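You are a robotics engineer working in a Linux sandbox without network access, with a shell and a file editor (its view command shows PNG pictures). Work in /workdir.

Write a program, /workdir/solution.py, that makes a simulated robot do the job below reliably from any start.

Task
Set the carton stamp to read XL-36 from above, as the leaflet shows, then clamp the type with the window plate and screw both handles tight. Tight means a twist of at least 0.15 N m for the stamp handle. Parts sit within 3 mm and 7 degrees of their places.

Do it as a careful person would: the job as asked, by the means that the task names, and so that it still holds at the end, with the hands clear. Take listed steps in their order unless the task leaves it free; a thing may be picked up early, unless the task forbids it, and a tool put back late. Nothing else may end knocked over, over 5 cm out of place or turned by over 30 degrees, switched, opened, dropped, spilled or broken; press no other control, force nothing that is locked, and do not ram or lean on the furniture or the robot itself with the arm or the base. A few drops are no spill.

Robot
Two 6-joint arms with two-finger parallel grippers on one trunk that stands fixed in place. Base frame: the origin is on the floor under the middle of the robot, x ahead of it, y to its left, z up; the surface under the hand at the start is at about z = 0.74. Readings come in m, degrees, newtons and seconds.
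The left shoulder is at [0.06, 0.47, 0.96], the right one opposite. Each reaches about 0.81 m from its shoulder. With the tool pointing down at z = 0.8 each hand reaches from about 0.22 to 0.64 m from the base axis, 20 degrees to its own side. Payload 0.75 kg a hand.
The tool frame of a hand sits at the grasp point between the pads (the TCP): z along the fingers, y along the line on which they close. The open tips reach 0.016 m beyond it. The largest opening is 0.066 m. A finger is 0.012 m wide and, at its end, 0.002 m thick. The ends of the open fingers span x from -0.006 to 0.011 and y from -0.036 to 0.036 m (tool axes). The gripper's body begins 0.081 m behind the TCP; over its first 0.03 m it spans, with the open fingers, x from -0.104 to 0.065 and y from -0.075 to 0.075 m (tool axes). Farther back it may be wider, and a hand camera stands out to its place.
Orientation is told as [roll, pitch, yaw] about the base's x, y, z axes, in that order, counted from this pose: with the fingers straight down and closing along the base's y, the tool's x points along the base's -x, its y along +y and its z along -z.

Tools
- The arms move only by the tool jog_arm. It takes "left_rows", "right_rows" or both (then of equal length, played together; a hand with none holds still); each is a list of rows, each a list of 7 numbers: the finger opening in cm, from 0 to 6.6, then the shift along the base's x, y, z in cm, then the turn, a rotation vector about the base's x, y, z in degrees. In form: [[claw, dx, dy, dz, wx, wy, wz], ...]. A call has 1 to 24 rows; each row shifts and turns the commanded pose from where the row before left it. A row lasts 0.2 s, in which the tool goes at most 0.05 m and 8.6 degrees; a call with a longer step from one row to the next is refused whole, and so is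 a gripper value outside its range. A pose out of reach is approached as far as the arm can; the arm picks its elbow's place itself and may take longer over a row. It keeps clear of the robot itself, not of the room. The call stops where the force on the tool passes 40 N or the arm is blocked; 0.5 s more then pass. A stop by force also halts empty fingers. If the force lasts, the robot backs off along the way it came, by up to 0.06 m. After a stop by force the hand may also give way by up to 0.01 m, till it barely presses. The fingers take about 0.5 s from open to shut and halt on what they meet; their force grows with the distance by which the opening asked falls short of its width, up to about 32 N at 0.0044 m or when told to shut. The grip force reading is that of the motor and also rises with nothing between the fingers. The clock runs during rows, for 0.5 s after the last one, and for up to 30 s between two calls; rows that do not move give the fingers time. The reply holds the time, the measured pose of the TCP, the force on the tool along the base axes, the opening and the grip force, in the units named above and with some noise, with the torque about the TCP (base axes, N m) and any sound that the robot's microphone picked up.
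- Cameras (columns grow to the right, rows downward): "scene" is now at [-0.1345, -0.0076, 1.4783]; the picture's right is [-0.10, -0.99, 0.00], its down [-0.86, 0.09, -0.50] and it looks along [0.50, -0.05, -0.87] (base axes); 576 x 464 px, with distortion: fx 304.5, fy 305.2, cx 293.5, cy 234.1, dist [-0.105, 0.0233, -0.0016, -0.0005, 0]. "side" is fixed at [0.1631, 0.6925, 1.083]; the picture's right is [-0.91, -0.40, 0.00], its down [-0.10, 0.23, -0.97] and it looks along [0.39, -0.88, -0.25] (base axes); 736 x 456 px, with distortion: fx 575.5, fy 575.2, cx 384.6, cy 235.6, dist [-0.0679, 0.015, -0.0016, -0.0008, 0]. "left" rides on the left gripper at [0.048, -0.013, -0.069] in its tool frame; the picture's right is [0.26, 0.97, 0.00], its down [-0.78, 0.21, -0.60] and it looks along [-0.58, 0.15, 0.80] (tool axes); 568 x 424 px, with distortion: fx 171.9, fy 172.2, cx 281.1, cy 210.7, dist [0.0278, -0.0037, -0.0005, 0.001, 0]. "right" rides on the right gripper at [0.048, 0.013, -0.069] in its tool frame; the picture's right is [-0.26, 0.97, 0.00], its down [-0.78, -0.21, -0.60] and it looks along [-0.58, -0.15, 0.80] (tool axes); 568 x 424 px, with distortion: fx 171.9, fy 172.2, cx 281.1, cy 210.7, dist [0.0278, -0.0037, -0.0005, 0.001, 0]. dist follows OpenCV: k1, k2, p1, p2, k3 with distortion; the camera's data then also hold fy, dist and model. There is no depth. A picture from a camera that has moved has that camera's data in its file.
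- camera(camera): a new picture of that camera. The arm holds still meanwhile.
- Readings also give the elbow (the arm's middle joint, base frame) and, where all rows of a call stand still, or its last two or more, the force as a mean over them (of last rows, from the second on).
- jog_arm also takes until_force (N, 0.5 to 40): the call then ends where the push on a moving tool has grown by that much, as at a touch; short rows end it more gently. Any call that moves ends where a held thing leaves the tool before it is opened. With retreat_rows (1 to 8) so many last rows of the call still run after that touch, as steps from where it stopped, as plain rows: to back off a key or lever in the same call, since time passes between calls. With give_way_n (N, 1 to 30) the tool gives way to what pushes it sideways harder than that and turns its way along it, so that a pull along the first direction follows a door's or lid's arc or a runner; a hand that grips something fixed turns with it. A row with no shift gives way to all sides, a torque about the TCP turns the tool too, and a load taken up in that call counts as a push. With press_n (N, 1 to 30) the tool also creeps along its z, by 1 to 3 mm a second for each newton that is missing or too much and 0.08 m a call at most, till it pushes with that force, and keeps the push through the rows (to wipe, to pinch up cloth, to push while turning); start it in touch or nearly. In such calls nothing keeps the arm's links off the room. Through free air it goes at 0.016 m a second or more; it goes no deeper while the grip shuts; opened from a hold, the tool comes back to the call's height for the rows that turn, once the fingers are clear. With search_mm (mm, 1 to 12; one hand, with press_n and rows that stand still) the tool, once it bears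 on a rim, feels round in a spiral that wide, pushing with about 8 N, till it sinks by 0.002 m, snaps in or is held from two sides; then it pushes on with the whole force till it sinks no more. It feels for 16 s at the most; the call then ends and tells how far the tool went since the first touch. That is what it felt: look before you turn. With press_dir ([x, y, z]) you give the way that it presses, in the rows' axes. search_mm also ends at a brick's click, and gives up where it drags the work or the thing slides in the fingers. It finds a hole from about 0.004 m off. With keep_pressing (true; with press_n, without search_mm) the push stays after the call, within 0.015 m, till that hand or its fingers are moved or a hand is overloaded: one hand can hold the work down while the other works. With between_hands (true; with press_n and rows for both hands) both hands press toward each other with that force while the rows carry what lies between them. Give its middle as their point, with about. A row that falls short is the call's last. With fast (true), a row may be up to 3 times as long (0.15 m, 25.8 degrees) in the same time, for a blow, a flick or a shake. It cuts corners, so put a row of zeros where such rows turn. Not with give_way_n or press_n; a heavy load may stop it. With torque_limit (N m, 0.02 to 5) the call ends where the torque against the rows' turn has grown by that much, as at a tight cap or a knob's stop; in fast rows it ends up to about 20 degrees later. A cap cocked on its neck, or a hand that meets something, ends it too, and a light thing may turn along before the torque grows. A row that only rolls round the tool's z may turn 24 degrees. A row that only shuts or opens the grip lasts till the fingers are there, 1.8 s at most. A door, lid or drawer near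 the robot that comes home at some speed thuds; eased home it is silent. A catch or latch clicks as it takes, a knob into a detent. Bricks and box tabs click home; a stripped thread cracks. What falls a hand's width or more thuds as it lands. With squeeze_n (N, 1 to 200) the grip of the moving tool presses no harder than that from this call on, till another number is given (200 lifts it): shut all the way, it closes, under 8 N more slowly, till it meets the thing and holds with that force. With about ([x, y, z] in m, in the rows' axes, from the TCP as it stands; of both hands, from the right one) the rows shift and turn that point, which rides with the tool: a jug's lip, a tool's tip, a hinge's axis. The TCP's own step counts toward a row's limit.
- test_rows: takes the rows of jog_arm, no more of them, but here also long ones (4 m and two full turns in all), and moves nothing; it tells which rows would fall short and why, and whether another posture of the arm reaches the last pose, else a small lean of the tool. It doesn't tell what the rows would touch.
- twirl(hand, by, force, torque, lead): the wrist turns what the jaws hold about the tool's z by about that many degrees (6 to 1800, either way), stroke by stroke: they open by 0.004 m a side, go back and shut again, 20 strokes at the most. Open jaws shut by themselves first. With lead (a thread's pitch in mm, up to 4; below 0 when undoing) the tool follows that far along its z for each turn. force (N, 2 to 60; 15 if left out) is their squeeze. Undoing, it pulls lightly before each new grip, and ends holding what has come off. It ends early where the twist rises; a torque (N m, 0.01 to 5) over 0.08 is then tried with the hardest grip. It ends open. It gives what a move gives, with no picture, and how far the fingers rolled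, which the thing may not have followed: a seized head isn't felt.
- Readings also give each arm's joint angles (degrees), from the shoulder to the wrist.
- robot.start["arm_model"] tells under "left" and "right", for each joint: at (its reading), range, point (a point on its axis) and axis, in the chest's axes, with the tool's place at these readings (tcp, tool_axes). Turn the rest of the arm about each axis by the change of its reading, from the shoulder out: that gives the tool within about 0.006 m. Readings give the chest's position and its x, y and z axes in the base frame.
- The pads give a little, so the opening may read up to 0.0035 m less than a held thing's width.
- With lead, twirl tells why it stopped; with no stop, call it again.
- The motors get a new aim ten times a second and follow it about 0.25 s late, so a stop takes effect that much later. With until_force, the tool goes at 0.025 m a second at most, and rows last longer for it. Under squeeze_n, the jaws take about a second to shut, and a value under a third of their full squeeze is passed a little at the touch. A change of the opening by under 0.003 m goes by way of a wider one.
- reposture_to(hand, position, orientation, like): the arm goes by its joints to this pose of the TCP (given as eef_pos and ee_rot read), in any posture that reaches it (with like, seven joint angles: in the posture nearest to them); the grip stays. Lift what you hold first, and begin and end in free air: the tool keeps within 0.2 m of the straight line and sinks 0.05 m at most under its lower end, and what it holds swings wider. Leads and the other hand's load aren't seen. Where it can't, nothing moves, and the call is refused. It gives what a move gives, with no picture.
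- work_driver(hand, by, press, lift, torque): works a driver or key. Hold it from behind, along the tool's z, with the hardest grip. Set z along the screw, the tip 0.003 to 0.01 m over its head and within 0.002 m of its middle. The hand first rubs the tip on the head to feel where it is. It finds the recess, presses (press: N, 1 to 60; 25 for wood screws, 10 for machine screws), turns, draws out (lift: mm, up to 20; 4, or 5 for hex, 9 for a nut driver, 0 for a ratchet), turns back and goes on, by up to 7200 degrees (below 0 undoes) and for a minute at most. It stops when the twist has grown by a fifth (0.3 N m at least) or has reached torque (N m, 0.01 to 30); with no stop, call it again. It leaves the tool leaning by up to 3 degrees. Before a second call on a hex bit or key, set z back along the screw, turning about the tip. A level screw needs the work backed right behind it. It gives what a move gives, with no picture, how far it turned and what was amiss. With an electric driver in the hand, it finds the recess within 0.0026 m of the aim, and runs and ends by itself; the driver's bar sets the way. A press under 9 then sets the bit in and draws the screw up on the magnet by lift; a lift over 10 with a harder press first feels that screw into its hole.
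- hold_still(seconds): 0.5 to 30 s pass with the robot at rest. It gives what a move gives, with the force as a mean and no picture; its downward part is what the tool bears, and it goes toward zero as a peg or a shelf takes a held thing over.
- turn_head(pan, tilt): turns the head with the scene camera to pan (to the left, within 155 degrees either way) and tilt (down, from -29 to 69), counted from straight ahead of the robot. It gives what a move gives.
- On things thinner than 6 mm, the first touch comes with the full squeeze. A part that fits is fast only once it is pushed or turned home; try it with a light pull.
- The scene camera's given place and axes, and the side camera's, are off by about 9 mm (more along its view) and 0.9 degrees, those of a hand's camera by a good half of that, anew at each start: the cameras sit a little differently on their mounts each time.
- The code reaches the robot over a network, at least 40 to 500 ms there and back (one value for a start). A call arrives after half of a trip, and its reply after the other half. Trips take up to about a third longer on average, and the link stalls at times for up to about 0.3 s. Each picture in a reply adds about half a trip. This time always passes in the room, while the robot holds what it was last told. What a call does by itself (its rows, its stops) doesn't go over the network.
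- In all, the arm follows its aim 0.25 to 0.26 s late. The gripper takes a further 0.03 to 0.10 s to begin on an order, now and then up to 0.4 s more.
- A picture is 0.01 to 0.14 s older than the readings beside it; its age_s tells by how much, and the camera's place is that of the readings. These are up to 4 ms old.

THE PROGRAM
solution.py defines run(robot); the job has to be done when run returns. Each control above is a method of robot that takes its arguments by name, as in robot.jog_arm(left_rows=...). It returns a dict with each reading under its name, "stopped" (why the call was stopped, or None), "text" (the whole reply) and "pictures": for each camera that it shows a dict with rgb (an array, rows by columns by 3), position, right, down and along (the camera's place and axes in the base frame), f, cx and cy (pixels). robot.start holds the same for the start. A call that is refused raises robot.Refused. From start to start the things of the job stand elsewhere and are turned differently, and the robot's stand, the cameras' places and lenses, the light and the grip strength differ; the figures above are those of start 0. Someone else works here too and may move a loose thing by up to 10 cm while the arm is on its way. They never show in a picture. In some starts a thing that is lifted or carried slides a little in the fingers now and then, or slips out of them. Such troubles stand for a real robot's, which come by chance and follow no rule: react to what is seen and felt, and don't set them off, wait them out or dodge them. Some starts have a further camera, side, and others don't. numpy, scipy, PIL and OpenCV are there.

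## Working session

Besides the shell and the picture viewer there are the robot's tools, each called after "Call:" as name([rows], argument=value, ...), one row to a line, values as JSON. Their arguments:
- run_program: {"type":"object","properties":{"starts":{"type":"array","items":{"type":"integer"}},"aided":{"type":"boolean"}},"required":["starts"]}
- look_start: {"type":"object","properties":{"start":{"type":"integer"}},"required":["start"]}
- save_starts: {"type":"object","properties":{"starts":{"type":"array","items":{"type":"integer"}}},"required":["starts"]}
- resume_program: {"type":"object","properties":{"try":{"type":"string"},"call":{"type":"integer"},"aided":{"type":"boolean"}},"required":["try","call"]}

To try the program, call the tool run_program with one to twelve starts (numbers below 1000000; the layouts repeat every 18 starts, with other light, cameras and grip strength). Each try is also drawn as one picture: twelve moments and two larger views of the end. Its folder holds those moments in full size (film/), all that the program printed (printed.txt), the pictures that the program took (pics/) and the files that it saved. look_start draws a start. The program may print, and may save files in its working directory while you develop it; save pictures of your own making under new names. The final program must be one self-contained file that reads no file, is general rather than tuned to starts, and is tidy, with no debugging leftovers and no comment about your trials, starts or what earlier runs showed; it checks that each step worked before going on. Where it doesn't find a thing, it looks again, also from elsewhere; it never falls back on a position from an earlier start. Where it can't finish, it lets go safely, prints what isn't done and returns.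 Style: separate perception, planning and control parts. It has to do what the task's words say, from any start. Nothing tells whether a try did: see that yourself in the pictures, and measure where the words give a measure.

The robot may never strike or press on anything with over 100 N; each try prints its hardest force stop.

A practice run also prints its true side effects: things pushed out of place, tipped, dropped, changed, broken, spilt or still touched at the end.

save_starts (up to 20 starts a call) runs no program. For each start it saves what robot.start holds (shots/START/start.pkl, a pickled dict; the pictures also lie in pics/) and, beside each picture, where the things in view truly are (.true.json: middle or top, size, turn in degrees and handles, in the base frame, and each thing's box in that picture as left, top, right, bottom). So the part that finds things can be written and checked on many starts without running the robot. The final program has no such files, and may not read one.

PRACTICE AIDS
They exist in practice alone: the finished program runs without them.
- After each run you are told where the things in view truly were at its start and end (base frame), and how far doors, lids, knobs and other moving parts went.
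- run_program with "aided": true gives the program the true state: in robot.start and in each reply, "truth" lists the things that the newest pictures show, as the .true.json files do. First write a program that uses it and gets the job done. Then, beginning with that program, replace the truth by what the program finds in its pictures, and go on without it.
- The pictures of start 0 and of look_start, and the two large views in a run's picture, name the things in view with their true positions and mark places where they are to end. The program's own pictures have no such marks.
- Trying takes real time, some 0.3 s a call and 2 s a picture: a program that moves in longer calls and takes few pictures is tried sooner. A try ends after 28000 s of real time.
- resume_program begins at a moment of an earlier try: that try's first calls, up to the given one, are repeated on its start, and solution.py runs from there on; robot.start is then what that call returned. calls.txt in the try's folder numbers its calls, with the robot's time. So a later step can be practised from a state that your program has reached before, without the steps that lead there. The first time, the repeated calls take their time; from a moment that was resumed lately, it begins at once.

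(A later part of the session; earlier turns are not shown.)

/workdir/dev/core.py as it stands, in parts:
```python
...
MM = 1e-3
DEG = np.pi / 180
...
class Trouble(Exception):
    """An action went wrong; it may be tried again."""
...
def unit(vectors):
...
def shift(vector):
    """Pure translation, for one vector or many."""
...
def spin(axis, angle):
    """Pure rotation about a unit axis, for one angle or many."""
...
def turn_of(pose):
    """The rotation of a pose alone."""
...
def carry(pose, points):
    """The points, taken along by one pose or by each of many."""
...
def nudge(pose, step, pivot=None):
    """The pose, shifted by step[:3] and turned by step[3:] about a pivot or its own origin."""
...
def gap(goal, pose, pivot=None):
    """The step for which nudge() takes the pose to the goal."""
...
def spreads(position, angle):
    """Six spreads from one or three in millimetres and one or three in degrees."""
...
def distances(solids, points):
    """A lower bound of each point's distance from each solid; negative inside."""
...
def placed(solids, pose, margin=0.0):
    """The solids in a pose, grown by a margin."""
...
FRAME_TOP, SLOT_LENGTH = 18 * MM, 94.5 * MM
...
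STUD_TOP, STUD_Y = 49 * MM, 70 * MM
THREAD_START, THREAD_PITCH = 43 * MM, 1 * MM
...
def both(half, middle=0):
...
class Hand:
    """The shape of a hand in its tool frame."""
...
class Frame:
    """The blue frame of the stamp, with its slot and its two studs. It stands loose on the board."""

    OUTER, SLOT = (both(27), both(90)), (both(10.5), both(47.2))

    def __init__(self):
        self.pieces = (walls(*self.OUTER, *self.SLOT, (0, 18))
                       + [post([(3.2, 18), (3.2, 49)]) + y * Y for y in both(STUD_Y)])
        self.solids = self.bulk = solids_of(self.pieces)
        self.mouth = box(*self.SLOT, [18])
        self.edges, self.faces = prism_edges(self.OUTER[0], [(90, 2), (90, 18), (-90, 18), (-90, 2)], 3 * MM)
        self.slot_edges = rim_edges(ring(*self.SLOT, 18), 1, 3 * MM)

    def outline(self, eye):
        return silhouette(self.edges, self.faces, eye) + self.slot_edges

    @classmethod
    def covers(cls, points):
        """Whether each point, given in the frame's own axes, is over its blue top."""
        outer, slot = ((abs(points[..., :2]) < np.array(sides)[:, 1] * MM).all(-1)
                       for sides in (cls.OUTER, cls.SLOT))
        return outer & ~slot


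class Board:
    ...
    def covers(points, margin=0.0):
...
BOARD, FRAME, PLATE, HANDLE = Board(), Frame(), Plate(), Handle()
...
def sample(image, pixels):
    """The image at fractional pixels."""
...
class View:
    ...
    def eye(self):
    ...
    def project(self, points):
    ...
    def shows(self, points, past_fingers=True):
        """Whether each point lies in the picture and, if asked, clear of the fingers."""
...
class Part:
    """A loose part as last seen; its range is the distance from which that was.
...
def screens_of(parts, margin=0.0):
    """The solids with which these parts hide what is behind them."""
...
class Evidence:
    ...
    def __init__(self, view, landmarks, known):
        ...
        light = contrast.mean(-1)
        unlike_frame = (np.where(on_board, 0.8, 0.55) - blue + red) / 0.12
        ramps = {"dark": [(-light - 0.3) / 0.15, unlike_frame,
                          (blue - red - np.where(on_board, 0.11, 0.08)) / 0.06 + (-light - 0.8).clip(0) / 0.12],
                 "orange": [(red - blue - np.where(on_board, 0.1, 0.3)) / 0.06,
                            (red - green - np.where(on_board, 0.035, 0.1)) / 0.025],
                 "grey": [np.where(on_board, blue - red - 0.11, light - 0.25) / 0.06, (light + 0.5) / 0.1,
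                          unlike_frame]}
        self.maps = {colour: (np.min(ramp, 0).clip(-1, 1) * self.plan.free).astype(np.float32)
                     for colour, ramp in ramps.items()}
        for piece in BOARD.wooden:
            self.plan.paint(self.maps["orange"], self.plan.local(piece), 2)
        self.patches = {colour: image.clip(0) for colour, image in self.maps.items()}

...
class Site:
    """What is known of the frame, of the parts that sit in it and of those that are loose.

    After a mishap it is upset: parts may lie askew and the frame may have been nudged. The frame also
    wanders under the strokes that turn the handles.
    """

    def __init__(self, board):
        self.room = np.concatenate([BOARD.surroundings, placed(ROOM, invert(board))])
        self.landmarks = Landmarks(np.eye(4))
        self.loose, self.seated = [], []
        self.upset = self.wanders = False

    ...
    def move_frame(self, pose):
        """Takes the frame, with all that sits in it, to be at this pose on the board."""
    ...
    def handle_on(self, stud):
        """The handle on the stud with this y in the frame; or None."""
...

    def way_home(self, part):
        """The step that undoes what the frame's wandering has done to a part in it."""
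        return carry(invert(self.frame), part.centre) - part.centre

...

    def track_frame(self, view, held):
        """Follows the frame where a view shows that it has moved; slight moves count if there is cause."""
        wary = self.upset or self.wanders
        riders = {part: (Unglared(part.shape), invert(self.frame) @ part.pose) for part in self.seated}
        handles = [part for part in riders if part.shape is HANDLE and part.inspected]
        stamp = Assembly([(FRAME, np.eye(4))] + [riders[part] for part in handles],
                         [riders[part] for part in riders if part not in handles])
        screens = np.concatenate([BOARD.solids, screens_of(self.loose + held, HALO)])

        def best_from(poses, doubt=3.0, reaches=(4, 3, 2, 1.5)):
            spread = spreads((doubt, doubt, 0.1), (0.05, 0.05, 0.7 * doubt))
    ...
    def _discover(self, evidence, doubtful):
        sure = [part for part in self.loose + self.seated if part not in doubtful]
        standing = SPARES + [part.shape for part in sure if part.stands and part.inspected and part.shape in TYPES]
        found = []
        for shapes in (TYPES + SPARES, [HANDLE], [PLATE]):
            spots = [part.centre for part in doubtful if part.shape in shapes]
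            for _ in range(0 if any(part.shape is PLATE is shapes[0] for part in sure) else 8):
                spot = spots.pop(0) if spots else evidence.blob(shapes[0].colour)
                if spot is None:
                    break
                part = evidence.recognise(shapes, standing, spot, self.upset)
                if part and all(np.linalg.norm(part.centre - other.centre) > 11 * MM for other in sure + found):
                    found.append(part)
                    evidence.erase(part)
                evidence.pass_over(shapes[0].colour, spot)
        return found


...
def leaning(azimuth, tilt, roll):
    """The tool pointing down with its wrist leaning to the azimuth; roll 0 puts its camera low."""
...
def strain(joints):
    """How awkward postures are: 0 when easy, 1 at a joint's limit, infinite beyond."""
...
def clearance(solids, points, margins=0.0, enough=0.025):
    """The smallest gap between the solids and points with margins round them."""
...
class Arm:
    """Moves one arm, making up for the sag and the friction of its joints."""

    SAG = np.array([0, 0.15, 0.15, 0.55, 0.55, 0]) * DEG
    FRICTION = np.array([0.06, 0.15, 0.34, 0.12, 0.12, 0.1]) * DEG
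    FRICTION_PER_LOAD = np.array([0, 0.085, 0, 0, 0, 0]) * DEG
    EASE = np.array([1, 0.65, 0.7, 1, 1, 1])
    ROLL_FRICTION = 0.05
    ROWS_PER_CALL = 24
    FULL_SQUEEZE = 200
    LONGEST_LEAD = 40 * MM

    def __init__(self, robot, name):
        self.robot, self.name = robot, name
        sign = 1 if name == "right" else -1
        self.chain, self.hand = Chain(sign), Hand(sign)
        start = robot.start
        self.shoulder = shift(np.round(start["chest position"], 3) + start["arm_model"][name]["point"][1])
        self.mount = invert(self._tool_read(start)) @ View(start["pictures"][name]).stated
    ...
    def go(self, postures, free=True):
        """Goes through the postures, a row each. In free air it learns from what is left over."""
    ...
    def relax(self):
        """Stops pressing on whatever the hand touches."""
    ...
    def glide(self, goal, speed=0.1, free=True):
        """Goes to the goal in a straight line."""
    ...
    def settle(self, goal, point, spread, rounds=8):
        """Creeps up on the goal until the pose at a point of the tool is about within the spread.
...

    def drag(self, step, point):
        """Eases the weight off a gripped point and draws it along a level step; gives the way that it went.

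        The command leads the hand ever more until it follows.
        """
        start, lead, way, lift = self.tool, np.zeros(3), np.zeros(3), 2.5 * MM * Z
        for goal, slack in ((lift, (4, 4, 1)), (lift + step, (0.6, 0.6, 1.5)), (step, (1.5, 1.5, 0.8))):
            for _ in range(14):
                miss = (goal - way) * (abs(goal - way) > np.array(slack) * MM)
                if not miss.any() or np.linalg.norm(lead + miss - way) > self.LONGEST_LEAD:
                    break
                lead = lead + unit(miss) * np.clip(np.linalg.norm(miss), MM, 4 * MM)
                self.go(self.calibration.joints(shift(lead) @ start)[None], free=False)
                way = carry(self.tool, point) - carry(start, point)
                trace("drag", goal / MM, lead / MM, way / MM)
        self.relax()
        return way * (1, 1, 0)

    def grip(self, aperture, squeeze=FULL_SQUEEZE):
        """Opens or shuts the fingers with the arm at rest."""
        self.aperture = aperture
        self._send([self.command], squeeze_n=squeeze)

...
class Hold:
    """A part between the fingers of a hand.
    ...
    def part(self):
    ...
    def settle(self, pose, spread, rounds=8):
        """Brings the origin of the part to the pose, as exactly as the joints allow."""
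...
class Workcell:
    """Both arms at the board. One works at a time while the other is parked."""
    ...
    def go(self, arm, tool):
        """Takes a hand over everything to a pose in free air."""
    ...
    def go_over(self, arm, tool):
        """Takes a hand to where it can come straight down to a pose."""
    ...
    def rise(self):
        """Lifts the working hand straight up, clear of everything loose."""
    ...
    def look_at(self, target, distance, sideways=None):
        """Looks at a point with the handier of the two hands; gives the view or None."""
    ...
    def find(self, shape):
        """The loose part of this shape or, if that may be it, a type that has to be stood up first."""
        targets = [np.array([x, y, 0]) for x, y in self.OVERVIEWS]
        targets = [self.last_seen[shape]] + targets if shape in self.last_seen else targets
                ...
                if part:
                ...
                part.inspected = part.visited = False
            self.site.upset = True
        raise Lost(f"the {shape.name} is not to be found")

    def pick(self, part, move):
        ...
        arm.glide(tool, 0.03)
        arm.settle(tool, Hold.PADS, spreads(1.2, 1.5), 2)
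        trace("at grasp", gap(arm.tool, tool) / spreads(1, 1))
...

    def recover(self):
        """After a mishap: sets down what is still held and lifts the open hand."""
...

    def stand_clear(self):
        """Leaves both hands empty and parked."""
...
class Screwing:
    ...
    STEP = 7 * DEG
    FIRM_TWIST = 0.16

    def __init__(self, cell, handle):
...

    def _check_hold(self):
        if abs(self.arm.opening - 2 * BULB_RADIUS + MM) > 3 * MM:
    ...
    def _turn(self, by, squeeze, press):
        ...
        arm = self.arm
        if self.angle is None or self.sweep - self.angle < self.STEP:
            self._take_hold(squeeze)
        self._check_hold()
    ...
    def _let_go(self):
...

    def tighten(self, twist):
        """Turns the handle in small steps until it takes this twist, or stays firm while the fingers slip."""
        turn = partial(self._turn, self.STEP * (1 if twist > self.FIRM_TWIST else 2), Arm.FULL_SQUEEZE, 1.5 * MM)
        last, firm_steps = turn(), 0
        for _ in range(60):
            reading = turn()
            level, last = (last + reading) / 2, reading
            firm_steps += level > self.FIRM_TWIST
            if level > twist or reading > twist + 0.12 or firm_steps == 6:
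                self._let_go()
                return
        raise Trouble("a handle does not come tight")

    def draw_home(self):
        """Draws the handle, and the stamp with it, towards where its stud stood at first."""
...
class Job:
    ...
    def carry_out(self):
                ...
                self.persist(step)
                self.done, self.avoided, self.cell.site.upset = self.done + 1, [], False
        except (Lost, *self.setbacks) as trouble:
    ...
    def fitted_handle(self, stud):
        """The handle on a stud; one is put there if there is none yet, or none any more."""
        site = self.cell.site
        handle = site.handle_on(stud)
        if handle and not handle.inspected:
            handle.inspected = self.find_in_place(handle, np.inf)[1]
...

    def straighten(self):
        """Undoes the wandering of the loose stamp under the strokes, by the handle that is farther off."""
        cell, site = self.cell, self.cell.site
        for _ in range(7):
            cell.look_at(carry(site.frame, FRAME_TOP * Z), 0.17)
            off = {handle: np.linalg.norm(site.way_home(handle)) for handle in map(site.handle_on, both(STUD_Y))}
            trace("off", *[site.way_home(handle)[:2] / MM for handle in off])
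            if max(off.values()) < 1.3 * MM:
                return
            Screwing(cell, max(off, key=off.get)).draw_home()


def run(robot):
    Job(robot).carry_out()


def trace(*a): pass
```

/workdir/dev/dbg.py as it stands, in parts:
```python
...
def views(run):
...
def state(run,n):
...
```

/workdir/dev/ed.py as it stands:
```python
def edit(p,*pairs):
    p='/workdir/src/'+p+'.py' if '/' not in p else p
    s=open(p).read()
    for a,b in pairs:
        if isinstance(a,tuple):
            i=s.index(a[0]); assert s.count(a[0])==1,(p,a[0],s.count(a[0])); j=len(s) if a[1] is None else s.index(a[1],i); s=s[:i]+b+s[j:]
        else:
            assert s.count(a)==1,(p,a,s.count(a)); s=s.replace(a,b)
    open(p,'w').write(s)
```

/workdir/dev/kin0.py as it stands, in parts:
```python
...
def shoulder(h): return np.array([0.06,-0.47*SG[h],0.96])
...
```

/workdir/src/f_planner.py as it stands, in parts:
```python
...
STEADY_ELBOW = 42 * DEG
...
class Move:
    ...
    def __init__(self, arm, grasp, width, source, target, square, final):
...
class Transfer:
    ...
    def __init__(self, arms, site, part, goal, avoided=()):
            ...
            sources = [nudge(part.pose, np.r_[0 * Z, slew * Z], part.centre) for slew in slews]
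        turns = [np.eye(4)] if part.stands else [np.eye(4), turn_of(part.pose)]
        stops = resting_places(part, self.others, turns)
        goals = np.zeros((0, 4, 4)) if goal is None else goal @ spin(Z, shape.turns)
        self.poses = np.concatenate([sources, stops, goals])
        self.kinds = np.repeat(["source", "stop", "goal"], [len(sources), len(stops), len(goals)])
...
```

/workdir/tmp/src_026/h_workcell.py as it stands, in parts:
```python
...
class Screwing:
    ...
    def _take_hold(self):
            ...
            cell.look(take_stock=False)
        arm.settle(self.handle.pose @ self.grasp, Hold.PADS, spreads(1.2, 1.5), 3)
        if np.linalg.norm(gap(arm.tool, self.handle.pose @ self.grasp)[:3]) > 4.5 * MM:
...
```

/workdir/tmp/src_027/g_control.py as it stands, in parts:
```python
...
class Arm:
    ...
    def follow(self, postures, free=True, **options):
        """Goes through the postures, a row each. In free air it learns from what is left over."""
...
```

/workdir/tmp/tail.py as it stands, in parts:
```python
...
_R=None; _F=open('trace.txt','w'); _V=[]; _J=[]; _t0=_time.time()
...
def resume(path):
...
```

```bash
cd /workdir && cat > tmp/r1.py <<'E'
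import sys,glob; sys.path.insert(0,'/workdir/dev')
from dbg import *
np.set_printoptions(precision=2)
def con(v,P,ref):
    f=lambda P:np.log(sample(v.image,v.project(P))+3)
    return f(P)-np.median(f(ref),axis=0)
ringp=spin(Z,np.arange(24)*15*DEG)[:,:3,0]*.035
for run,n0,P in (('030_start303',64,(61,223,32)),('030_start301',155,(-124,141,32))):
    V=views(run+'/')[1]; P=np.array(P)*MM; out=[]
    for v in V:
        if v.d['n']>n0 and v.shows(P[None])[0] and np.linalg.norm(v.eye-P)<.26:
            ref=P*(1,1,0)+ringp; ref=ref[BOARD.covers(ref)&v.shows(ref)]
            c=con(v,P+np.mgrid[-5:6,-5:6,0:1].reshape(3,-1).T*MM,ref); out.append(np.percentile(c[:,0]-2*c[:,1]+c[:,2],[10,50]).round(2).tolist())
    print(run,out[:12])
for d in sorted(glob.glob('/workdir/runs/030*')):
    V=views(d.split('/')[-1]+'/')[1]; out=[]
    for v in V[:40]:
        for a,p,r in v.d['loose']:
            c0=carry(p,HANDLE.centre)
            if a=='handle' and v.shows(c0[None])[0] and np.linalg.norm(v.eye-c0)<.22:
                ref=c0*(1,1,0)+1.3*ringp; ref=ref[v.shows(ref)&(BOARD.covers(ref)==BOARD.covers(c0))]
                if len(ref)<5: continue
                c=con(v,c0+.8*(carry(p,HANDLE.skin)-c0),ref); out.append(np.percentile(c[:,0]-2*c[:,1]+c[:,2],[50,95]))
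    print(d[-3:],np.percentile(out,[50,90,100],axis=0).tolist() and np.percentile(out,[50,90,100],axis=0).ravel())
E
python tmp/r1.py
```

```text
030_start303 [[0.73, 0.77], [0.73, 0.79], [0.73, 0.77], [0.65, 0.73], [0.76, 0.82], [0.65, 0.82], [0.77, 0.82], [0.69, 0.75], [0.56, 0.75], [0.75, 0.8], [0.49, 0.57], [0.8, 0.84]]
030_start301 [[0.79, 0.82], [0.76, 0.81], [0.77, 0.83], [0.74, 0.81], [0.69, 0.75], [0.71, 0.75], [0.75, 0.81], [0.72, 0.84], [0.8, 0.84], [0.57, 0.78], [0.76, 0.81], [0.76, 0.82]]
300 [-0.04  0.03 -0.01  0.22  0.    0.23]
301 [-0.04  0.03 -0.01  0.05  0.02  0.08]
302 [-0.19 -0.12 -0.09  0.03 -0.03  0.06]
303 [-0.04  0.02 -0.02  0.04 -0.02  0.04]
304 [-0.05  0.   -0.03  0.03 -0.    0.06]
305 [-0.2  -0.13 -0.14 -0.07 -0.12 -0.05]
306 [-0.05  0.02  0.    0.06  0.02  0.08]Traceback (most recent call last):
  File "/workdir/tmp/r1.py", line 24, in <module>
    print(d[-3:],np.percentile(out,[50,90,100],axis=0).tolist() and np.percentile(out,[50,90,100],axis=0).ravel())
                 ~~~~~~~~~~~~~^^^^^^^^^^^^^^^^^^^^^^^^
    return _quantile_unchecked(
        a, q, axis, out, overwrite_input, method, keepdims, weights)
    return _ureduce(a,
                    func=_quantile_ureduce_func,
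    ...<5 lines>...
                    overwrite_input=overwrite_input,
                    method=method)
    r = func(a, **kwargs)
    result = _quantile(arr,
                       quantiles=q,
    ...<2 lines>...
                       out=out,
                       weights=wgt)
    slices_having_nans = np.isnan(arr[-1, ...])
                                  ~~~^^^^^^^^^
IndexError: index -1 is out of bounds for axis 0 with size 0
```

```bash
cd /workdir && cp -r src tmp/src_030 && cat > tmp/e.py <<'E'
import sys; sys.path.insert(0,'/workdir/dev')
from ed import edit
edit('d_parts',
('''        self.maps = {colour: (np.min(ramp, 0).clip(-1, 1) * self.plan.free).astype(np.float32)
                     for colour, ramp in ramps.items()}
''','''        red_rubber = (red - 2 * green + blue - 0.42) / 0.15
        ramps["dark"] = [np.maximum(ramp, red_rubber) for ramp in ramps["dark"]]
        ramps["orange"].append(-red_rubber)
        self.maps = {colour: (np.min(ramp, 0).clip(-1, 1) * self.plan.free).astype(np.float32)
                     for colour, ramp in ramps.items()}
'''),
(('    After a mishap it is upset','    def __init__(self, board)'),'''    Its upsets count the mishaps of the present step: after one, parts may lie askew, and after
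    several the frame may have been nudged. It also wanders under the strokes that turn the handles.
    """

'''),
("self.upset = self.wanders = False","self.upsets, self.wanders = 0, False"),
("wary = self.upset or self.wanders","wary = self.upsets > 1 or self.wanders"),
("spot, self.upset)","spot, self.upsets > 0)"),
(("    def way_home(self, part)","    def track_frame"),'''    def way_home(self, stud):
        """The step that undoes the wandering of the stud with this y in the frame."""
        return stud * Y - carry(self.frame, stud * Y)

    def push_frame(self, spot, step):
        """Takes the frame to have been pushed at a spot by a step, with its other end trailing."""
        lever = 1.5 * (spot - self.frame[:3, 3]) * (1, 1, 0)
        self.move_frame(nudge(self.frame, np.r_[step, np.cross(lever, step) / (lever @ lever)], spot))

'''))
edit('f_planner',
('''        turns = [np.eye(4)] if part.stands else [np.eye(4), turn_of(part.pose)]
''','''        turns = [np.eye(4)] if part.stands else [np.eye(4), turn_of(part.pose)]
        if part.pose[2, 2] < -0.5:
            turns[1:] = shape.rests[1:3]
'''))
open('/workdir/src/f_planner.py','a').write('''

def plan_push(arms, site, spot, step):
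    """The arm and the tool pose in which shut fingers touch the frame at a spot, to push it by a step."""
    azimuths, tilts, rolls = np.array(list(itertools.product(
        np.arange(0, 360, 15) * DEG, np.arange(20, 61, 10) * DEG, np.arange(0, 360, 30) * DEG))).T
    tools, way = leaning(azimuths, tilts, rolls), unit(step)
    tools[:, :3, 3] = spot - tools[:, :3, :3] @ Hand.TIP
    frame = placed(FRAME.solids, site.frame)
    others = np.concatenate([site.room, BOARD.solids, screens_of(site.loose + site.seated)])
    joints = np.array([arm.calibration.joints(tools) for arm in arms])
    costs = 4 * strain(joints) + np.where(joints[..., 2] > STEADY_ELBOW, 0, 3) + (tilts / (48 * DEG)) ** 3
    costs -= 2 * tools[:, :3, 2] @ way
    for owner, index in zip(*np.unravel_index(np.argsort(costs, axis=None)[:np.isfinite(costs).sum()], costs.shape)):
        skin, margins = carry(tools[index], arms[owner].hand.skin(0)), arms[owner].hand.margins
        for back in np.outer(np.arange(0, 14, 0.5) * MM, -way):
            if clearance(frame, skin + back, enough=MM) > 0:
                if all(clearance(others, skin + back + reach * way, margins) > 2 * MM for reach in both(5 * MM)):
                    return arms[owner], shift(back) @ tools[index]
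                break
    raise Trouble("there is no room to push the stamp")
''')
edit('g_control',
("LONGEST_LEAD = 40 * MM","LONGEST_LEAD = 35 * MM"),
(("    def drag(self, step, point)","    def grip("),'''    def push(self, goal):
        """Takes the fingertips to a goal against a resistance: the command leads them ever more until they follow."""
        lead = np.zeros(3)
        onward = unit(gap(goal, self.tool, carry(self.tool, Hand.TIP))[:3] * (1, 1, 0))
        for _ in range(30):
            self.go(self.calibration.joints(shift(lead) @ goal)[None], free=False)
            miss = carry(goal, Hand.TIP) - carry(self.tool, Hand.TIP)
            trace("push", lead / MM, miss / MM)
            lead = lead + unit(miss) * np.clip(0.8 * np.linalg.norm(miss), MM, 2.5 * MM)
            if miss @ onward < 0.4 * MM or np.linalg.norm(lead) > self.LONGEST_LEAD:
                break
        self.relax()

'''))
edit('h_workcell',
("self.site.upset = True\n        raise Lost","self.site.upsets += 1\n        raise Lost"),
("            self.site.upset = True\n","            self.site.upsets += 1\n"),
("spreads(1.2, 1.5), 2)","spreads(1.2, 1.5), 3)"),
("    def recover(self):",'''    def push_frame(self, spot, step):
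        """Pushes the frame at a spot of its side by a step, with the tips of shut fingers."""
        arm, touch = plan_push(self.arms, self.site, spot, step)
        before = shift(-5 * MM * unit(step)) @ touch
        arm.aperture = 0
        self.go_over(arm, before)
        arm.glide(before, 0.05)
        arm.settle(before, Hand.TIP, spreads(1.5, 1.5), 3)
        arm.push(shift(step) @ touch)
        self.site.push_frame(spot, step)
        arm.glide(shift(step) @ before, 0.03, free=False)
        arm.adrift = True
        self.rise()

    def recover(self):'''),
("    FIRM_TWIST = 0.16\n","    FIRM_TWISTS = (0.12, 0.22)\n"),
("        if self.angle is None or self.sweep - self.angle < self.STEP:\n",
 "        if self.angle is None or self.sweep - self.angle < self.STEP or self._off_axis() > 4 * MM:\n"),
("    def _check_hold(self):",'''    def _off_axis(self):
        """How far the pads have crept from where they belong on the handle."""
        tool = self.handle.pose @ spin(Z, -self.angle) @ self.grasp
        return np.linalg.norm((carry(tool, Hold.PADS) - carry(self.arm.tool, Hold.PADS))[:2])

    def _check_hold(self):'''),
(("    def tighten(self, twist)",None),'''    def tighten(self, twist):
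        """Turns the handle in small steps until it takes this twist, or stays firm while the fingers slip."""
        step = self.STEP * (1 if twist > self.FIRM_TWISTS[0] else 2)
        turn = partial(self._turn, step, Arm.FULL_SQUEEZE, 1.5 * MM)
        last, firm_steps = turn(), 0
        for _ in range(60):
            reading = turn()
            level, last = (last + reading) / 2, reading
            firm_steps += np.interp(reading, self.FIRM_TWISTS, (0, 1))
            if level > twist or reading > twist + 0.12 or firm_steps > 4.5:
                self._let_go()
                return
        raise Trouble("a handle does not come tight")
'''))
edit('i_job',
("self.cell.site.upset = self.done + 1, [], False","self.cell.site.upsets = self.done + 1, [], 0"),
('''        handle = site.handle_on(stud)
        if handle and not''','''        if site.upsets and not site.handle_on(stud):
            site.seated.append(Part(HANDLE, site.frame @ shift([0, stud, THREAD_START])))
        handle = site.handle_on(stud)
        if handle and not'''),
('''one is put there if there is none yet, or none any more."""''','''one is put there unless a look shows one, which may have fallen on it."""'''),
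(("    def straighten(self)","def run(robot)"),'''    def straighten(self):
        """Pushes the loose stamp back to where it stood, if it has wandered under the strokes."""
        cell, site = self.cell, self.cell.site
        for _ in range(8):
            cell.look_at(carry(site.frame, FRAME_TOP * Z), 0.17)
            stud = max(both(STUD_Y), key=lambda stud: np.linalg.norm(site.way_home(stud)))
            way = site.way_home(stud)
            trace("off", *[site.way_home(stud)[:2] / MM for stud in both(STUD_Y)])
            if np.linalg.norm(way) < 2 * MM:
                return
            axis = X if abs(way[0]) > abs(way[1]) else Y
            spot = -np.sign(way * axis) * FRAME.HALF_SIZE + (1.1 * stud * Y if axis is X else 0) + FRAME_TOP / 2 * Z
            cell.push_frame(carry(site.frame, spot), way * axis)
        raise Trouble("the stamp does not slide back")


'''))
edit('b_models',("    OUTER, SLOT = (both(27), both(90)), (both(10.5), both(47.2))\n","    OUTER, SLOT = (both(27), both(90)), (both(10.5), both(47.2))\n    HALF_SIZE = np.array([27, 90, 0]) * MM\n"))
E
python tmp/e.py && python build.py && cat > tmp/p2.py <<'E'
import sys,glob; sys.path.insert(0,'/workdir/dev')
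from dbg import *
np.set_printoptions(precision=2)
for run in sys.argv[1:]:
    n=[int(l.split()[0]) for l in open(f'/workdir/runs/{run}/trace.txt') if 'step setting the stamp' in l][0]
    job=state(run,n); cell=job.cell; site=cell.site; print(run,n,'shoulder y',cell.arms[0].calibration.shoulder[1,3])
    for spot,way in (((-27,77,9),X),((-27,-77,9),X),((27,77,9),-X),((27,-77,9),-X),((0,90,9),-Y),((0,-90,9),Y)):
        t=time.time(); sp=carry(site.frame,np.array(spot)*MM)
        try:
            arm,tool=plan_push(cell.arms,site,sp,3*MM*way); print(spot,arm.name,'z',tool[:3,2],'x',tool[:3,0],'back',(carry(tool,Hand.TIP)-sp)@way/MM,'q',(arm.calibration.joints(tool)/DEG).round(),'%.1fs'%(time.time()-t))
        except Trouble as e: print(spot,e,'%.1fs'%(time.time()-t))
E
python tmp/p2.py 030_start305 030_start306 029_start193 029_start201
```

```text
030_start305 672 shoulder y 0.5381075217496577
(-27, 77, 9) left z [ 0.5  -0.   -0.87] x [-0.87  0.   -0.5 ] back -4.999999998333338 q [ 55.  59.  53. -29.  53.  71.] 0.0s
(-27, -77, 9) right z [ 0.5  -0.   -0.87] x [ 0.87 -0.    0.5 ] back -4.9999999983333305 q [ 45.  38.  98. -42.  29. -99.] 0.0s
(27, 77, 9) there is no room to push the stamp 3.6s
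(27, -77, 9) right z [-0.17  0.62 -0.77] x [-0.65  0.51  0.56] back -6.999999997666667 q [18. 58. 60. 48. 65. 41.] 0.2s
(0, 90, 9) left z [-0.   -0.5  -0.87] x [ 0.    0.87 -0.5 ] back -4.999999998333338 q [ 36.  61.  49.  32.  54. -67.] 0.1s
(0, -90, 9) right z [ 0.    0.5  -0.87] x [-0.   -0.87 -0.5 ] back -4.999999998333338 q [ 22.  44.  84.  43.  46. -95.] 0.0s
030_start306 658 shoulder y 0.4887725856913039
(-27, 77, 9) left z [ 0.5  -0.   -0.87] x [-0.87  0.   -0.5 ] back -4.999999998333338 q [ 52.  49.  74. -32.  41.  75.] 0.0s
(-27, -77, 9) right z [ 0.5  -0.   -0.87] x [-0.87  0.   -0.5 ] back -4.9999999983333305 q [ 49.  46.  80. -38.  40.  69.] 0.0s
(27, 77, 9) there is no room to push the stamp 3.0s
(27, -77, 9) right z [ 0.    0.64 -0.77] x [0.5  0.66 0.56] back -11.999999995999994 q [ 25.  60.  57.  45.  56. 115.] 0.3s
(0, 90, 9) there is no room to push the stamp 2.8s
(0, -90, 9) right z [ 0.    0.5  -0.87] x [-1.  0. -0.] back -2.499999999166669 q [28. 53. 67. 33. 52.  3.] 0.0s
029_start193 636 shoulder y 0.5410025966117408
(-27, 77, 9) left z [ 0.5  -0.   -0.87] x [-0.87  0.   -0.5 ] back -4.999999998333338 q [ 56.  58.  55. -32.  53.  68.] 0.0s
(-27, -77, 9) right z [ 0.5  -0.   -0.87] x [-0.87  0.   -0.5 ] back -4.999999998333338 q [ 45.  40.  92. -42.  33.  79.] 0.0s
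(27, 77, 9) there is no room to push the stamp 3.2s
(27, -77, 9) right z [-0.17  0.62 -0.77] x [-0.94  0.15  0.32] back -6.999999997666664 q [20. 63. 51. 43. 70. 19.] 0.2s
(0, 90, 9) there is no room to push the stamp 3.1s
(0, -90, 9) right z [ 0.    0.5  -0.87] x [-0.5   0.75  0.43] back -5.499999998166666 q [23. 47. 79. 37. 49. 60.] 0.0s
029_start201 508 shoulder y 0.5903917889866996
(-27, 77, 9) right z [ 0.5  -0.   -0.87] x [-0. -1.  0.] back -2.499999999166669 q [ 54.  53.  66. -34.  46. -13.] 0.0s
(-27, -77, 9) right z [ 0.5  -0.   -0.87] x [-0. -1.  0.] back -2.499999999166669 q [ 42.  36. 103. -49.  26.  -5.] 0.0s
(27, 77, 9) there is no room to push the stamp 3.3s
(27, -77, 9) right z [-0.25  0.43 -0.87] x [-0.81  0.4   0.43] back -6.499999997833332 q [19. 62. 48. 29. 77. 43.] 0.1s
(0, 90, 9) there is no room to push the stamp 3.6s
(0, -90, 9) right z [ 0.    0.5  -0.87] x [0.   0.87 0.5 ] back -4.999999998333338 q [18. 43. 87. 39. 46. 83.] 0.0s
```

```bash
cd /workdir && cat > tmp/e.py <<'E'
import sys; sys.path.insert(0,'/workdir/dev')
from ed import edit
edit('f_planner',
(("def plan_push(",None),'''def plan_push(arms, site, spot, step):
    """The arm and the tool pose in which shut fingers touch the frame near a spot, to push it by a step."""
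    azimuths, tilts, rolls, asides = np.array(list(itertools.product(
        np.arange(0, 360, 15) * DEG, np.arange(20, 61, 10) * DEG, np.arange(0, 360, 30) * DEG,
        (0,) + both(8 * MM)))).T
    tools, way = leaning(azimuths, tilts, rolls), unit(step)
    tools[:, :3, 3] = spot + np.outer(asides, np.cross(Z, way)) - tools[:, :3, :3] @ Hand.TIP
    joints = np.array([arm.calibration.joints(tools) for arm in arms])
    costs = (4 * strain(joints) + 3 * (joints[..., 2] < STEADY_ELBOW) + (tilts / (48 * DEG)) ** 3
             + abs(asides) / (16 * MM) - 2 * tools[:, :3, 2] @ way)
    frame, stamp = placed(FRAME.solids, site.frame), screens_of(site.seated)
    fixed = np.concatenate([site.room, BOARD.solids, screens_of(site.loose)])
    for owner, index in sorted(np.argwhere(costs < 4), key=lambda choice: costs[tuple(choice)]):
        hand = arms[owner].hand
        skin = carry(tools[index], hand.skin(0))
        depths = distances(frame, skin[hand.margins < 2 * MM] - np.arange(0, 14, 0.5)[:, None, None] * MM * way)
        back = -0.5 * MM * (depths.min((1, 2)) < 0).sum() * way
        if (clearance(stamp, skin + back, hand.margins) > MM and clearance(frame, skin + back) > -0.5 * MM
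                and all(clearance(fixed, skin + back + reach, hand.margins) > MM for reach in (step, -5 * MM * way))):
            return arms[owner], shift(back) @ tools[index]
    raise Trouble("there is no room to push the stamp")
'''))
E
python tmp/e.py && python build.py && python tmp/p2.py 030_start305 030_start306 029_start193 029_start201
```

```text
030_start305 672 shoulder y 0.5381075217496577
(-27, 77, 9) left z [ 0.5  -0.   -0.87] x [-0.87  0.   -0.5 ] back -4.999999998333338 q [ 55.  59.  53. -29.  53.  71.] 0.0s
(-27, -77, 9) right z [ 0.5  -0.   -0.87] x [-0.87  0.   -0.5 ] back -4.9999999983333305 q [ 44.  38.  97. -40.  30.  78.] 0.0s
(27, 77, 9) left z [ 0.13 -0.48 -0.87] x [-0.29 -0.85  0.43] back -7.499999997499996 q [ 37.  65.  42.  26.  50. 101.] 0.3s
(27, -77, 9) right z [-0.17  0.3  -0.94] x [-0.98 -0.03  0.17] back -5.999999998000001 q [25. 62. 45. 24. 75. 18.] 0.0s
(0, 90, 9) left z [ 0.13 -0.48 -0.87] x [ 0.29  0.85 -0.43] back -5.499999998166666 q [ 38.  56.  60.  28.  42. -82.] 0.0s
(0, -90, 9) right z [ 0.    0.5  -0.87] x [-0.   -0.87 -0.5 ] back -4.999999998333338 q [ 22.  44.  84.  43.  46. -95.] 0.0s
030_start306 658 shoulder y 0.4887725856913039
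(-27, 77, 9) left z [ 0.5  -0.   -0.87] x [-0.87  0.   -0.5 ] back -4.999999998333338 q [ 52.  49.  74. -32.  41.  75.] 0.0s
(-27, -77, 9) right z [ 0.5  -0.   -0.87] x [-0.87  0.   -0.5 ] back -4.9999999983333305 q [ 49.  46.  80. -38.  40.  69.] 0.0s
(27, 77, 9) left z [-0.   -0.5  -0.87] x [ 0.5  -0.75  0.43] back -11.499999996166663 q [ 31.  61.  49.  34.  54. 137.] 0.0s
(27, -77, 9) right z [ 0.    0.5  -0.87] x [-0.87  0.43  0.25] back -8.499999997166663 q [28. 62. 49. 30. 60. 38.] 0.0s
(0, 90, 9) left z [ 0.25 -0.43 -0.87] x [ 0.53  0.81 -0.25] back -5.999999997999994 q [  37.   45.   81.   28.   25. -103.] 0.3s
(0, -90, 9) right z [ 0.    0.5  -0.87] x [-0.   -0.87 -0.5 ] back -4.999999998333338 q [ 29.  52.  68.  34.  52. -87.] 0.0s
029_start193 636 shoulder y 0.5410025966117408
(-27, 77, 9) left z [ 0.5  -0.   -0.87] x [-0.87  0.   -0.5 ] back -4.999999998333338 q [ 56.  58.  55. -32.  53.  68.] 0.0s
(-27, -77, 9) right z [ 0.5  -0.   -0.87] x [-0.87  0.   -0.5 ] back -4.999999998333338 q [ 45.  40.  92. -42.  33.  79.] 0.0s
(27, 77, 9) left z [ 0.13 -0.48 -0.87] x [ 0.29  0.85 -0.43] back -6.999999997666664 q [ 38.  64.  44.  22.  50. -83.] 0.2s
(27, -77, 9) right z [-0.09  0.33 -0.94] x [-0.96  0.23  0.17] back -7.4999999975 q [26. 61. 46. 20. 70. 36.] 0.0s
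(0, 90, 9) left z [ 0.35 -0.35 -0.87] x [-0.61  0.61 -0.5 ] back -5.999999997999994 q [44. 52. 68.  0. 30. -6.] 0.3s
(0, -90, 9) right z [ 0.    0.5  -0.87] x [-0.   -0.87 -0.5 ] back -4.999999998333338 q [ 24.  47.  79.  37.  49. -89.] 0.0s
029_start201 508 shoulder y 0.5903917889866996
(-27, 77, 9) right z [ 0.5  -0.   -0.87] x [-0.87  0.   -0.5 ] back -4.9999999983333305 q [ 54.  52.  67. -34.  46.  77.] 0.0s
(-27, -77, 9) right z [ 0.5  -0.   -0.87] x [-0.43 -0.87 -0.25] back -4.4999999985000025 q [ 42.  35. 103. -49.  26.  25.] 0.0s
(27, 77, 9) there is no room to push the stamp 3.4s
(27, -77, 9) right z [-0.24  0.24 -0.94] x [0.28 0.94 0.17] back -4.9999999983333305 q [ 23.  62.  44.  18.  81. 126.] 0.0s
(0, 90, 9) left z [ 0.25 -0.43 -0.87] x [ 0.87  0.5  -0.  ] back -4.999999998333338 q [  45.   60.   52.   11.   40. -110.] 0.1s
(0, -90, 9) right z [ 0.    0.5  -0.87] x [-0.   -0.87 -0.5 ] back -4.999999998333338 q [ 19.  43.  86.  39.  47. -95.] 0.0s
```

```bash
cd /workdir && grep "setting the stamp" runs/030_start305/trace.txt; sed -n '670,675p' runs/030_start305/calls.txt | cut -c1-150; cat > dev/s2.py <<'E'
def _truth(tag):
    T=_R.truth; F=[t for t in T if t['name']=='stamp frame']; H=sorted([t for t in T if t['name']=='stamp handle'],key=lambda t:-t['centre'][1]); G=_J[0].cell.site.frame
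    if F: trace('TRUE',tag,'%.0f,%.0f,%.0f'%((F[0]['centre'][0]-.52)*1e3,(F[0]['centre'][1]+.07)*1e3,F[0]['yaw']+90),[round((t['yaw']-F[0]['yaw'])%360) for t in H],'believed',np.r_[G[:2,3]/MM,np.degrees(np.arctan2(G[1,0],G[0,0]))])
_la=Workcell.look_at
def _look_at(s,*a):
    v=_la(s,*a); _truth('look'); return v
Workcell.look_at=_look_at
def main(robot):
    job=resume('/workdir/runs/030_start305/state_672.pkl'); site=job.cell.site; site.upsets=0
    job.straighten()
    for pushes in ([((-27,77,9),4*X),((0,-90,9),4*Y)],[((-27,-77,9),4*X),((27,77,9),-4*X)]):
        for spot,step in pushes:
            trace('PERTURB',spot,step); job.cell.push_frame(carry(site.frame,np.array(spot)*MM),step*MM); job.cell.look_at(carry(site.frame, FRAME_TOP * Z), 0.17)
        trace('STRAIGHTEN'); job.straighten()
    job.cell.stand_clear()
E
cat dev/t.py dev/s2.py > tmp/tail.py && python build.py tmp/tail.py
```

```text
 672  1350 step setting the stamp back where it stood
670 1346.6 s jog_arm
671 1347.7 s jog_arm
672 1349.7 s jog_arm
673 1352.2 s jog_arm
674 1353.1 s reposture_to
675 1353.2 s camera
```

Call:
resume_program(try="030_start305", call=672, aided=true)

```text
start 305: the program ran to its end; ended at 1687 s after 195 calls; force stops 0; side effects: none; picture: runs/031_start305/film.png
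truly, at the start (base frame, m): letter x type middle [0.469, -0.238, 0.767], turned -105.0 degrees; letter l type middle [0.386, 0.153, 0.767], turned -34.0 degrees; dash type middle [0.406, -0.207, 0.767], turned 70.0 degrees; figure three type middle [0.488, 0.21, 0.756], turned -58.0 degrees; figure six type middle [0.718, 0.203, 0.754], turned 129.0 degrees; window plate middle [0.64, -0.14, 0.763], turned -90.0 degrees; stamp handle middle [0.361, -0.037, 0.764], turned -124.0 degrees; stamp handle middle [0.547, -0.371, 0.764], turned -100.0 degrees; figure two type middle [0.455, 0.07, 0.767], turned -90.0 degrees; figure four type middle [0.535, 0.07, 0.767], turned -90.0 degrees; stamp frame middle [0.52, -0.07, 0.775], turned -90.0 degrees; stamp board middle [0.54, -0.07, 0.75], turned -90.0 degrees; letter m type middle [0.615, 0.07, 0.767], turned -90.0 degrees
truly, at the end (base frame, m): letter x type middle [0.521, -0.033, 0.767], turned 91.0 degrees; letter l type middle [0.521, -0.053, 0.767], turned -89.0 degrees; dash type middle [0.521, -0.069, 0.767], turned -89.0 degrees; figure three type middle [0.521, -0.085, 0.767], turned -89.0 degrees; figure six type middle [0.522, -0.104, 0.767], turned -89.0 degrees; window plate middle [0.522, -0.069, 0.785], turned -89.0 degrees; stamp handle middle [0.522, -0.139, 0.812], turned 24.0 degrees; stamp handle middle [0.52, 0.001, 0.812], turned -110.0 degrees; stamp frame middle [0.521, -0.069, 0.775], turned -89.0 degrees; stamp board middle [0.541, -0.067, 0.75], turned -90.0 degrees; figure four type middle [0.536, 0.073, 0.767], turned -90.0 degrees; figure two type middle [0.456, 0.073, 0.767], turned -90.0 degrees; letter m type middle [0.616, 0.073, 0.767], turned -90.0 degrees; stamp leaflet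 middle [0.819, -0.072, 0.873], turned -90.0 degrees
Traceback (most recent call last):
  File "solution.py", line 2578, in run
    try: (main if 'main' in globals() else _run)(_R)
         ~~~~~~~~~~~~~~~~~~~~~~~~~~~~~~~~~~~~~~~^^^^
  File "solution.py", line 2591, in main
    job.straighten()
    ~~~~~~~~~~~~~~^^
  File "solution.py", line 2516, in straighten
    raise Trouble("the stamp does not slide back")
<run_path>.Trouble: the stamp does not slide back

calls 195 sim 1687.3 real 1843 mishaps []
```

```bash
cd /workdir; d=$(ls -d runs/031*); echo $d; grep -v " look \| frame " $d/trace.txt | cut -c12-120 | sed 's/  */ /g' | awk '/^push/{printf "%s |", substr($0,5); next}{print ""; printf "%s", $0}' | cut -c1-700; grep TRUE $d/trace.txt | cut -c12-
```

```text
runs/031_start305

off [8.2 5.1] [2. 5.3] [0. 0. 0.] [ 8.8 -5.3 2.5] | [ 2.1 -1.3 0.6] [ 8.2 -7.6 1.8] | [ 3.9 -2.9 1. ] [ 7.5 -9.2 1. ] | [ 5.5 -4.9 1.2] [ 7.3 -8.9 1. ] | [ 7. -6.8 1.4] [ 7.3 -7.7 1.2] | [ 8.8 -8.6 1.7] [ 4.1 -5. 0.2] | [ 10.3 -10.5 1.8] [ 1.1 -3.9 -0.4] | [ 11. -12.9 1.6] [1.1 3.3 2.4] | [ 11.7 -11. 3. ] [1. 2.2 1.1] | [12.5 -9.2 3.8] [-0.9 1.3 -0.8] |
off [-1.2 6.1] [1. 6.1] [0. 0. 0.] [-4.4 6.7 0.2] | [-1.4 2.1 0.1] [-2.5 6.9 1.6] | [-2.2 4.4 0.6] [-2.8 6.8 1.4] | [-3.1 6.7 1.1] [-3.3 6.5 0.5] | [-4.3 8.9 1.3] [-4.6 6.2 0.2] | [-5.7 10.9 1.3] [-2.3 6.2 0.8] | [-6.6 13.2 1.6] [-3.8 6.4 -0. ] | [-7.9 15.4 1.6] [-5.1 6.3 -0.1] | [-9.5 17.3 1.6] [-5.6 6.2 -0.2] | [-11.1 19.2 1.5] [-3.6 6.1 1.2] | [-12.4 21.3 1.9] [-5.4 6. -0. ] | [-14.1 23.1 1.9] [-3. 6. 2.] | [-15.1 25.3 2.6] [-3.1 5.9 1.6] | [-16.2 27.4 3.2] [-3.2 5.8 1.1] | [-17.4 29.6 3.7] [-4.3 5.7 0.2] |
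off [-0.7 5. ] [1.2 5. ] [0. 0. 0.] [-3.1 5.9 0.1] | [-1.2 2.2 0.1] [-2.5 5.9 1.8] | [-2.1 4.4 0.7] [-2.4 5.8 1.5] | [-3. 6.7 1.3] [-3.3 5.8 0.7] | [-4.2 8.9 1.6] [-2.7 5.7 0.6] | [-5.3 11.1 1.8] [-4.4 5.5 -0.4] | [-6.9 13. 1.7] [-3.7 5.5 0.8] | [-8.3 15.1 2. ] [-4.9 5.5 0.4] | [-9.9 17. 2.1] [-0.9 5.5 2.7] | [-10.3 19.2 3.2] [-2.5 5.4 0.9] | [-11.3 21.4 3.6] [-5.2 5.2 -0. ] | [-13.1 23.2 3.6] [0. 5.4 1.6] | [-13.1 25.6 4.3] [-7.6 4.4 -4.3] | [-15. 26.7 3.2] [-3.7 4.2 -0.5] | [-16.7 28.6 3. ] [-4.1 4.1 -0.9] |
off [-1. 3.9] [1.2 3.9] [0. 0. 0.] [-4. 4.5 0.2] | [-1.7 1.9 0.1] [-0. 4.7 2.8] | [-1.7 4. 1.4] [-1.4 4.6 1.5] | [-2.4 6.3 2.1] [-1.8 4.3 0.2] | [-3.3 8.6 2.3] [-4.4 4.2 -0.6] | [-5.2 10.3 2. ] [-3.1 4.3 -0.1] | [-6.6 12.3 2. ] [-1.7 4.1 1. ] | [-7.5 14.6 2.5] [-3.6 4.1 0.4] | [-9.2 16.5 2.7] [-0.3 4.1 1.5] | [-9.4 18.8 3.6] [-2. 3.7 1.4] | [-10.5 20.9 4.3] [-2.4 4. 0.6] | [-11.8 23. 4.6] [-2.9 3.9 -0.3] | [-13.3 25. 4.5] [-3.9 3.8 -0.6] | [-15.1 26.7 4.2] [-0.2 3.9 2.2] | [-15.2 28.9 5.4] [-0.6 3.3 0.8] |
off [-1.1 3.5] [1. 3.6] [0. 0. 0.] [-1. 3.8 0.7] | [-0.6 2.4 0.5] [-1.7 3.9 0.4] | [-1.6 4.6 0.7] [-3.1 3.8 0.2] | [-3.2 6.6 0.8] [-3.3 3.7 -0.4] | [-4.9 8.4 0.6] [-1.8 3.9 1.3] | [-5.9 10.6 1.4] [-1.6 3.7 0.2] | [-6.8 12.9 1.5] [-4.1 3.5 -1.5] | [-8.7 14.5 0.8] [1.9 3.5 2.6] | [-7.7 16.3 2.2] [-0.1 3.6 0.6] | [-7.7 18.8 2.6] [-4. 3.6 -1.4] | [-9.5 20.4 2. ] [-5.3 3.2 0.1] | [-11.7 21.7 2. ] [-1.3 3.4 1.9] | [-12.5 23.8 3.2] [-0.2 3.1 1. ] | [-12.7 26.1 3.9] [-1.8 3. 0.4] | [-13.9 28.3 4.2] [-3.9 3.1 -0.1] | [-15.9 29.8 4.1] [-4.1 3. -0.1] |
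off [-1. 3.1] [1.2 3.2] [0. 0. 0.] [-0.5 3.1 1. ] | [-0.4 2.3 0.8] [-1.6 3.1 0.9] | [-1.5 4.5 1.4] [-2. 3. 1.] | [-2.9 6.5 2.1] [-0.8 3. 2.1] | [-3.4 8.5 3.5] [-1.1 2.9 1.3] | [-4.3 10.6 4.5] [-2.7 3. 0.3] | [-5.9 12.5 4.7] [-1.1 3. 1.2] | [-6.7 14.7 5.6] [-0.4 2.9 -0.4] | [-7. 17. 5.2] [-3.1 2.7 -1.1] | [-8.9 18.5 4.6] [-2.2 2.8 -1.5] | [-10.3 20.4 3.6] [-5. 2.5 -2.8] | [-12.3 21.4 2.5] [-2.6 2.4 -0.3] | [-14.1 23.1 2.3] [-0.8 2.7 1.7] | [-14.7 25.1 3.6] [-2. 2.2 0.3] | [-16.3 26.9 3.8] [-0.5 2.5 2.1] | [-16.8 28.7 5.4] [-1.1 2. -0.1] |
off [-0.8 3.2] [1.3 3.2] [0. 0. 0.] [-1.2 2.5 1.2] | [-0.9 2. 1. ] [-2.2 2.4 -0.1] | [-2.6 3.8 0.9] [0.3 2.3 2.3] | [-2.3 5.6 2.7] [-1.3 2.3 0.7] | [-3.4 7.4 3.3] [-1.7 2.4 -0.9] | [-4.8 9.4 2.6] [-0. 2.4 1.4] | [-4.8 11.3 3.7] [-2.2 2.2 -1.5] | [-6.4 12.9 2.6] [-4.3 2.3 -2.1] | [-8.4 14. 1.6] [-0.7 2.2 0.9] | [-9. 15.7 2.3] [-1.7 2. -0.3] | [-10.3 17.3 2. ] [1.9 2. 2.6] | [-9. 18.6 3.7] [-1.8 1.9 -0.7] | [-10.4 20.1 3.1] [-1.9 1.8 -0.8] | [-12. 21.5 2.5] [-3. 1.7 0. ] | [-14.1 22.7 2.5] [-1.1 1.9 0.3] | [-15.1 24.2 2.8] [2.4 1.6 3.2] | [-13.6 25.1 4.7] [-1.1 1.2 -0.9] | [-14.6 26.1 3.9] [-2. 1. -1.4] | [-16.1 26.9 2.7] [2.3 1.7 1.6] | [-14.4 28.2 4. ] [0.8 1.2 0.7] | [-13.7 29.1 4.6] [-3. 0
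off [-0.9 2.2] [1.3 2.3] [0. 0. 0.] [-1.9 1.1 -0.4] | [-1.5 0.8 -0.3] [0.7 0.9 1.3] | [-1. 1.5 0.7] [-1. 0.9 -1.1] | [-1.8 2.3 -0.1] [-0.8 0.8 0.4] | [-2.5 2.9 0.2] [-0.2 0.9 0. ] | [-2.7 3.9 0.2] [0.6 0.9 0. ] | [-2.2 4.7 0.3] [-1.5 0.9 -0.7] | [-3.3 5.4 -0.3] [0.1 0.9 1.1] | [-3.3 6.2 0.6] [-0.4 0.7 0.2] | [-3.7 7. 0.9] [2. 1. 0.3] | [-2.1 7.8 1.1] [-2.3 0.6 -0.5] | [-3.9 8.3 0.7] [-0.3 0.7 1. ] | [-4.2 8.8 1.6] [-0.6 0.6 0.5] | [-4.8 9.4 2.1] [0.7 0.8 1.3] | [-4.2 10.1 3.1] [-0.6 0.7 -1.3] | [-4.6 10.6 2.1] [-2. 0.8 -1.5] | [-6.2 11.3 0.9] [1.4 0.6 1.9] | [-5.1 11.8 2.4] [-2.2 0.4 -2.6] |
most recent call last):
ution.py", line 2578, in run
ain if 'main' in globals() else _run)(_R)
~~~~~~~~~~~~~~~~~~~~~~~~~~~~~~~~~~~~~^^^^
ution.py", line 2591, in main
aighten()
~~~~~~~^^
ution.py", line 2516, in straighten
rouble("the stamp does not slide back")
Trouble: the stamp does not slide back
TRUE look -4,-5,-3 [339, 113] believed [-5.1 -5.2 -2.5]
TRUE look 1,-5,1 [338, 113] believed [ 0.1 -6.1  0.9]
TRUE look 1,-5,1 [338, 113] believed [-0.2 -5.   0.8]
TRUE look 1,-3,1 [338, 113] believed [-0.1 -3.9  0.9]
TRUE look 1,-3,1 [338, 113] believed [ 0.1 -3.5  0.9]
TRUE look 1,-2,1 [338, 113] believed [-0.1 -3.1  0.9]
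TRUE look 1,-1,1 [338, 113] believed [-0.3 -3.2  0.9]
TRUE look 1,0,1 [339, 113] believed [-0.2 -2.2  0.9]
```

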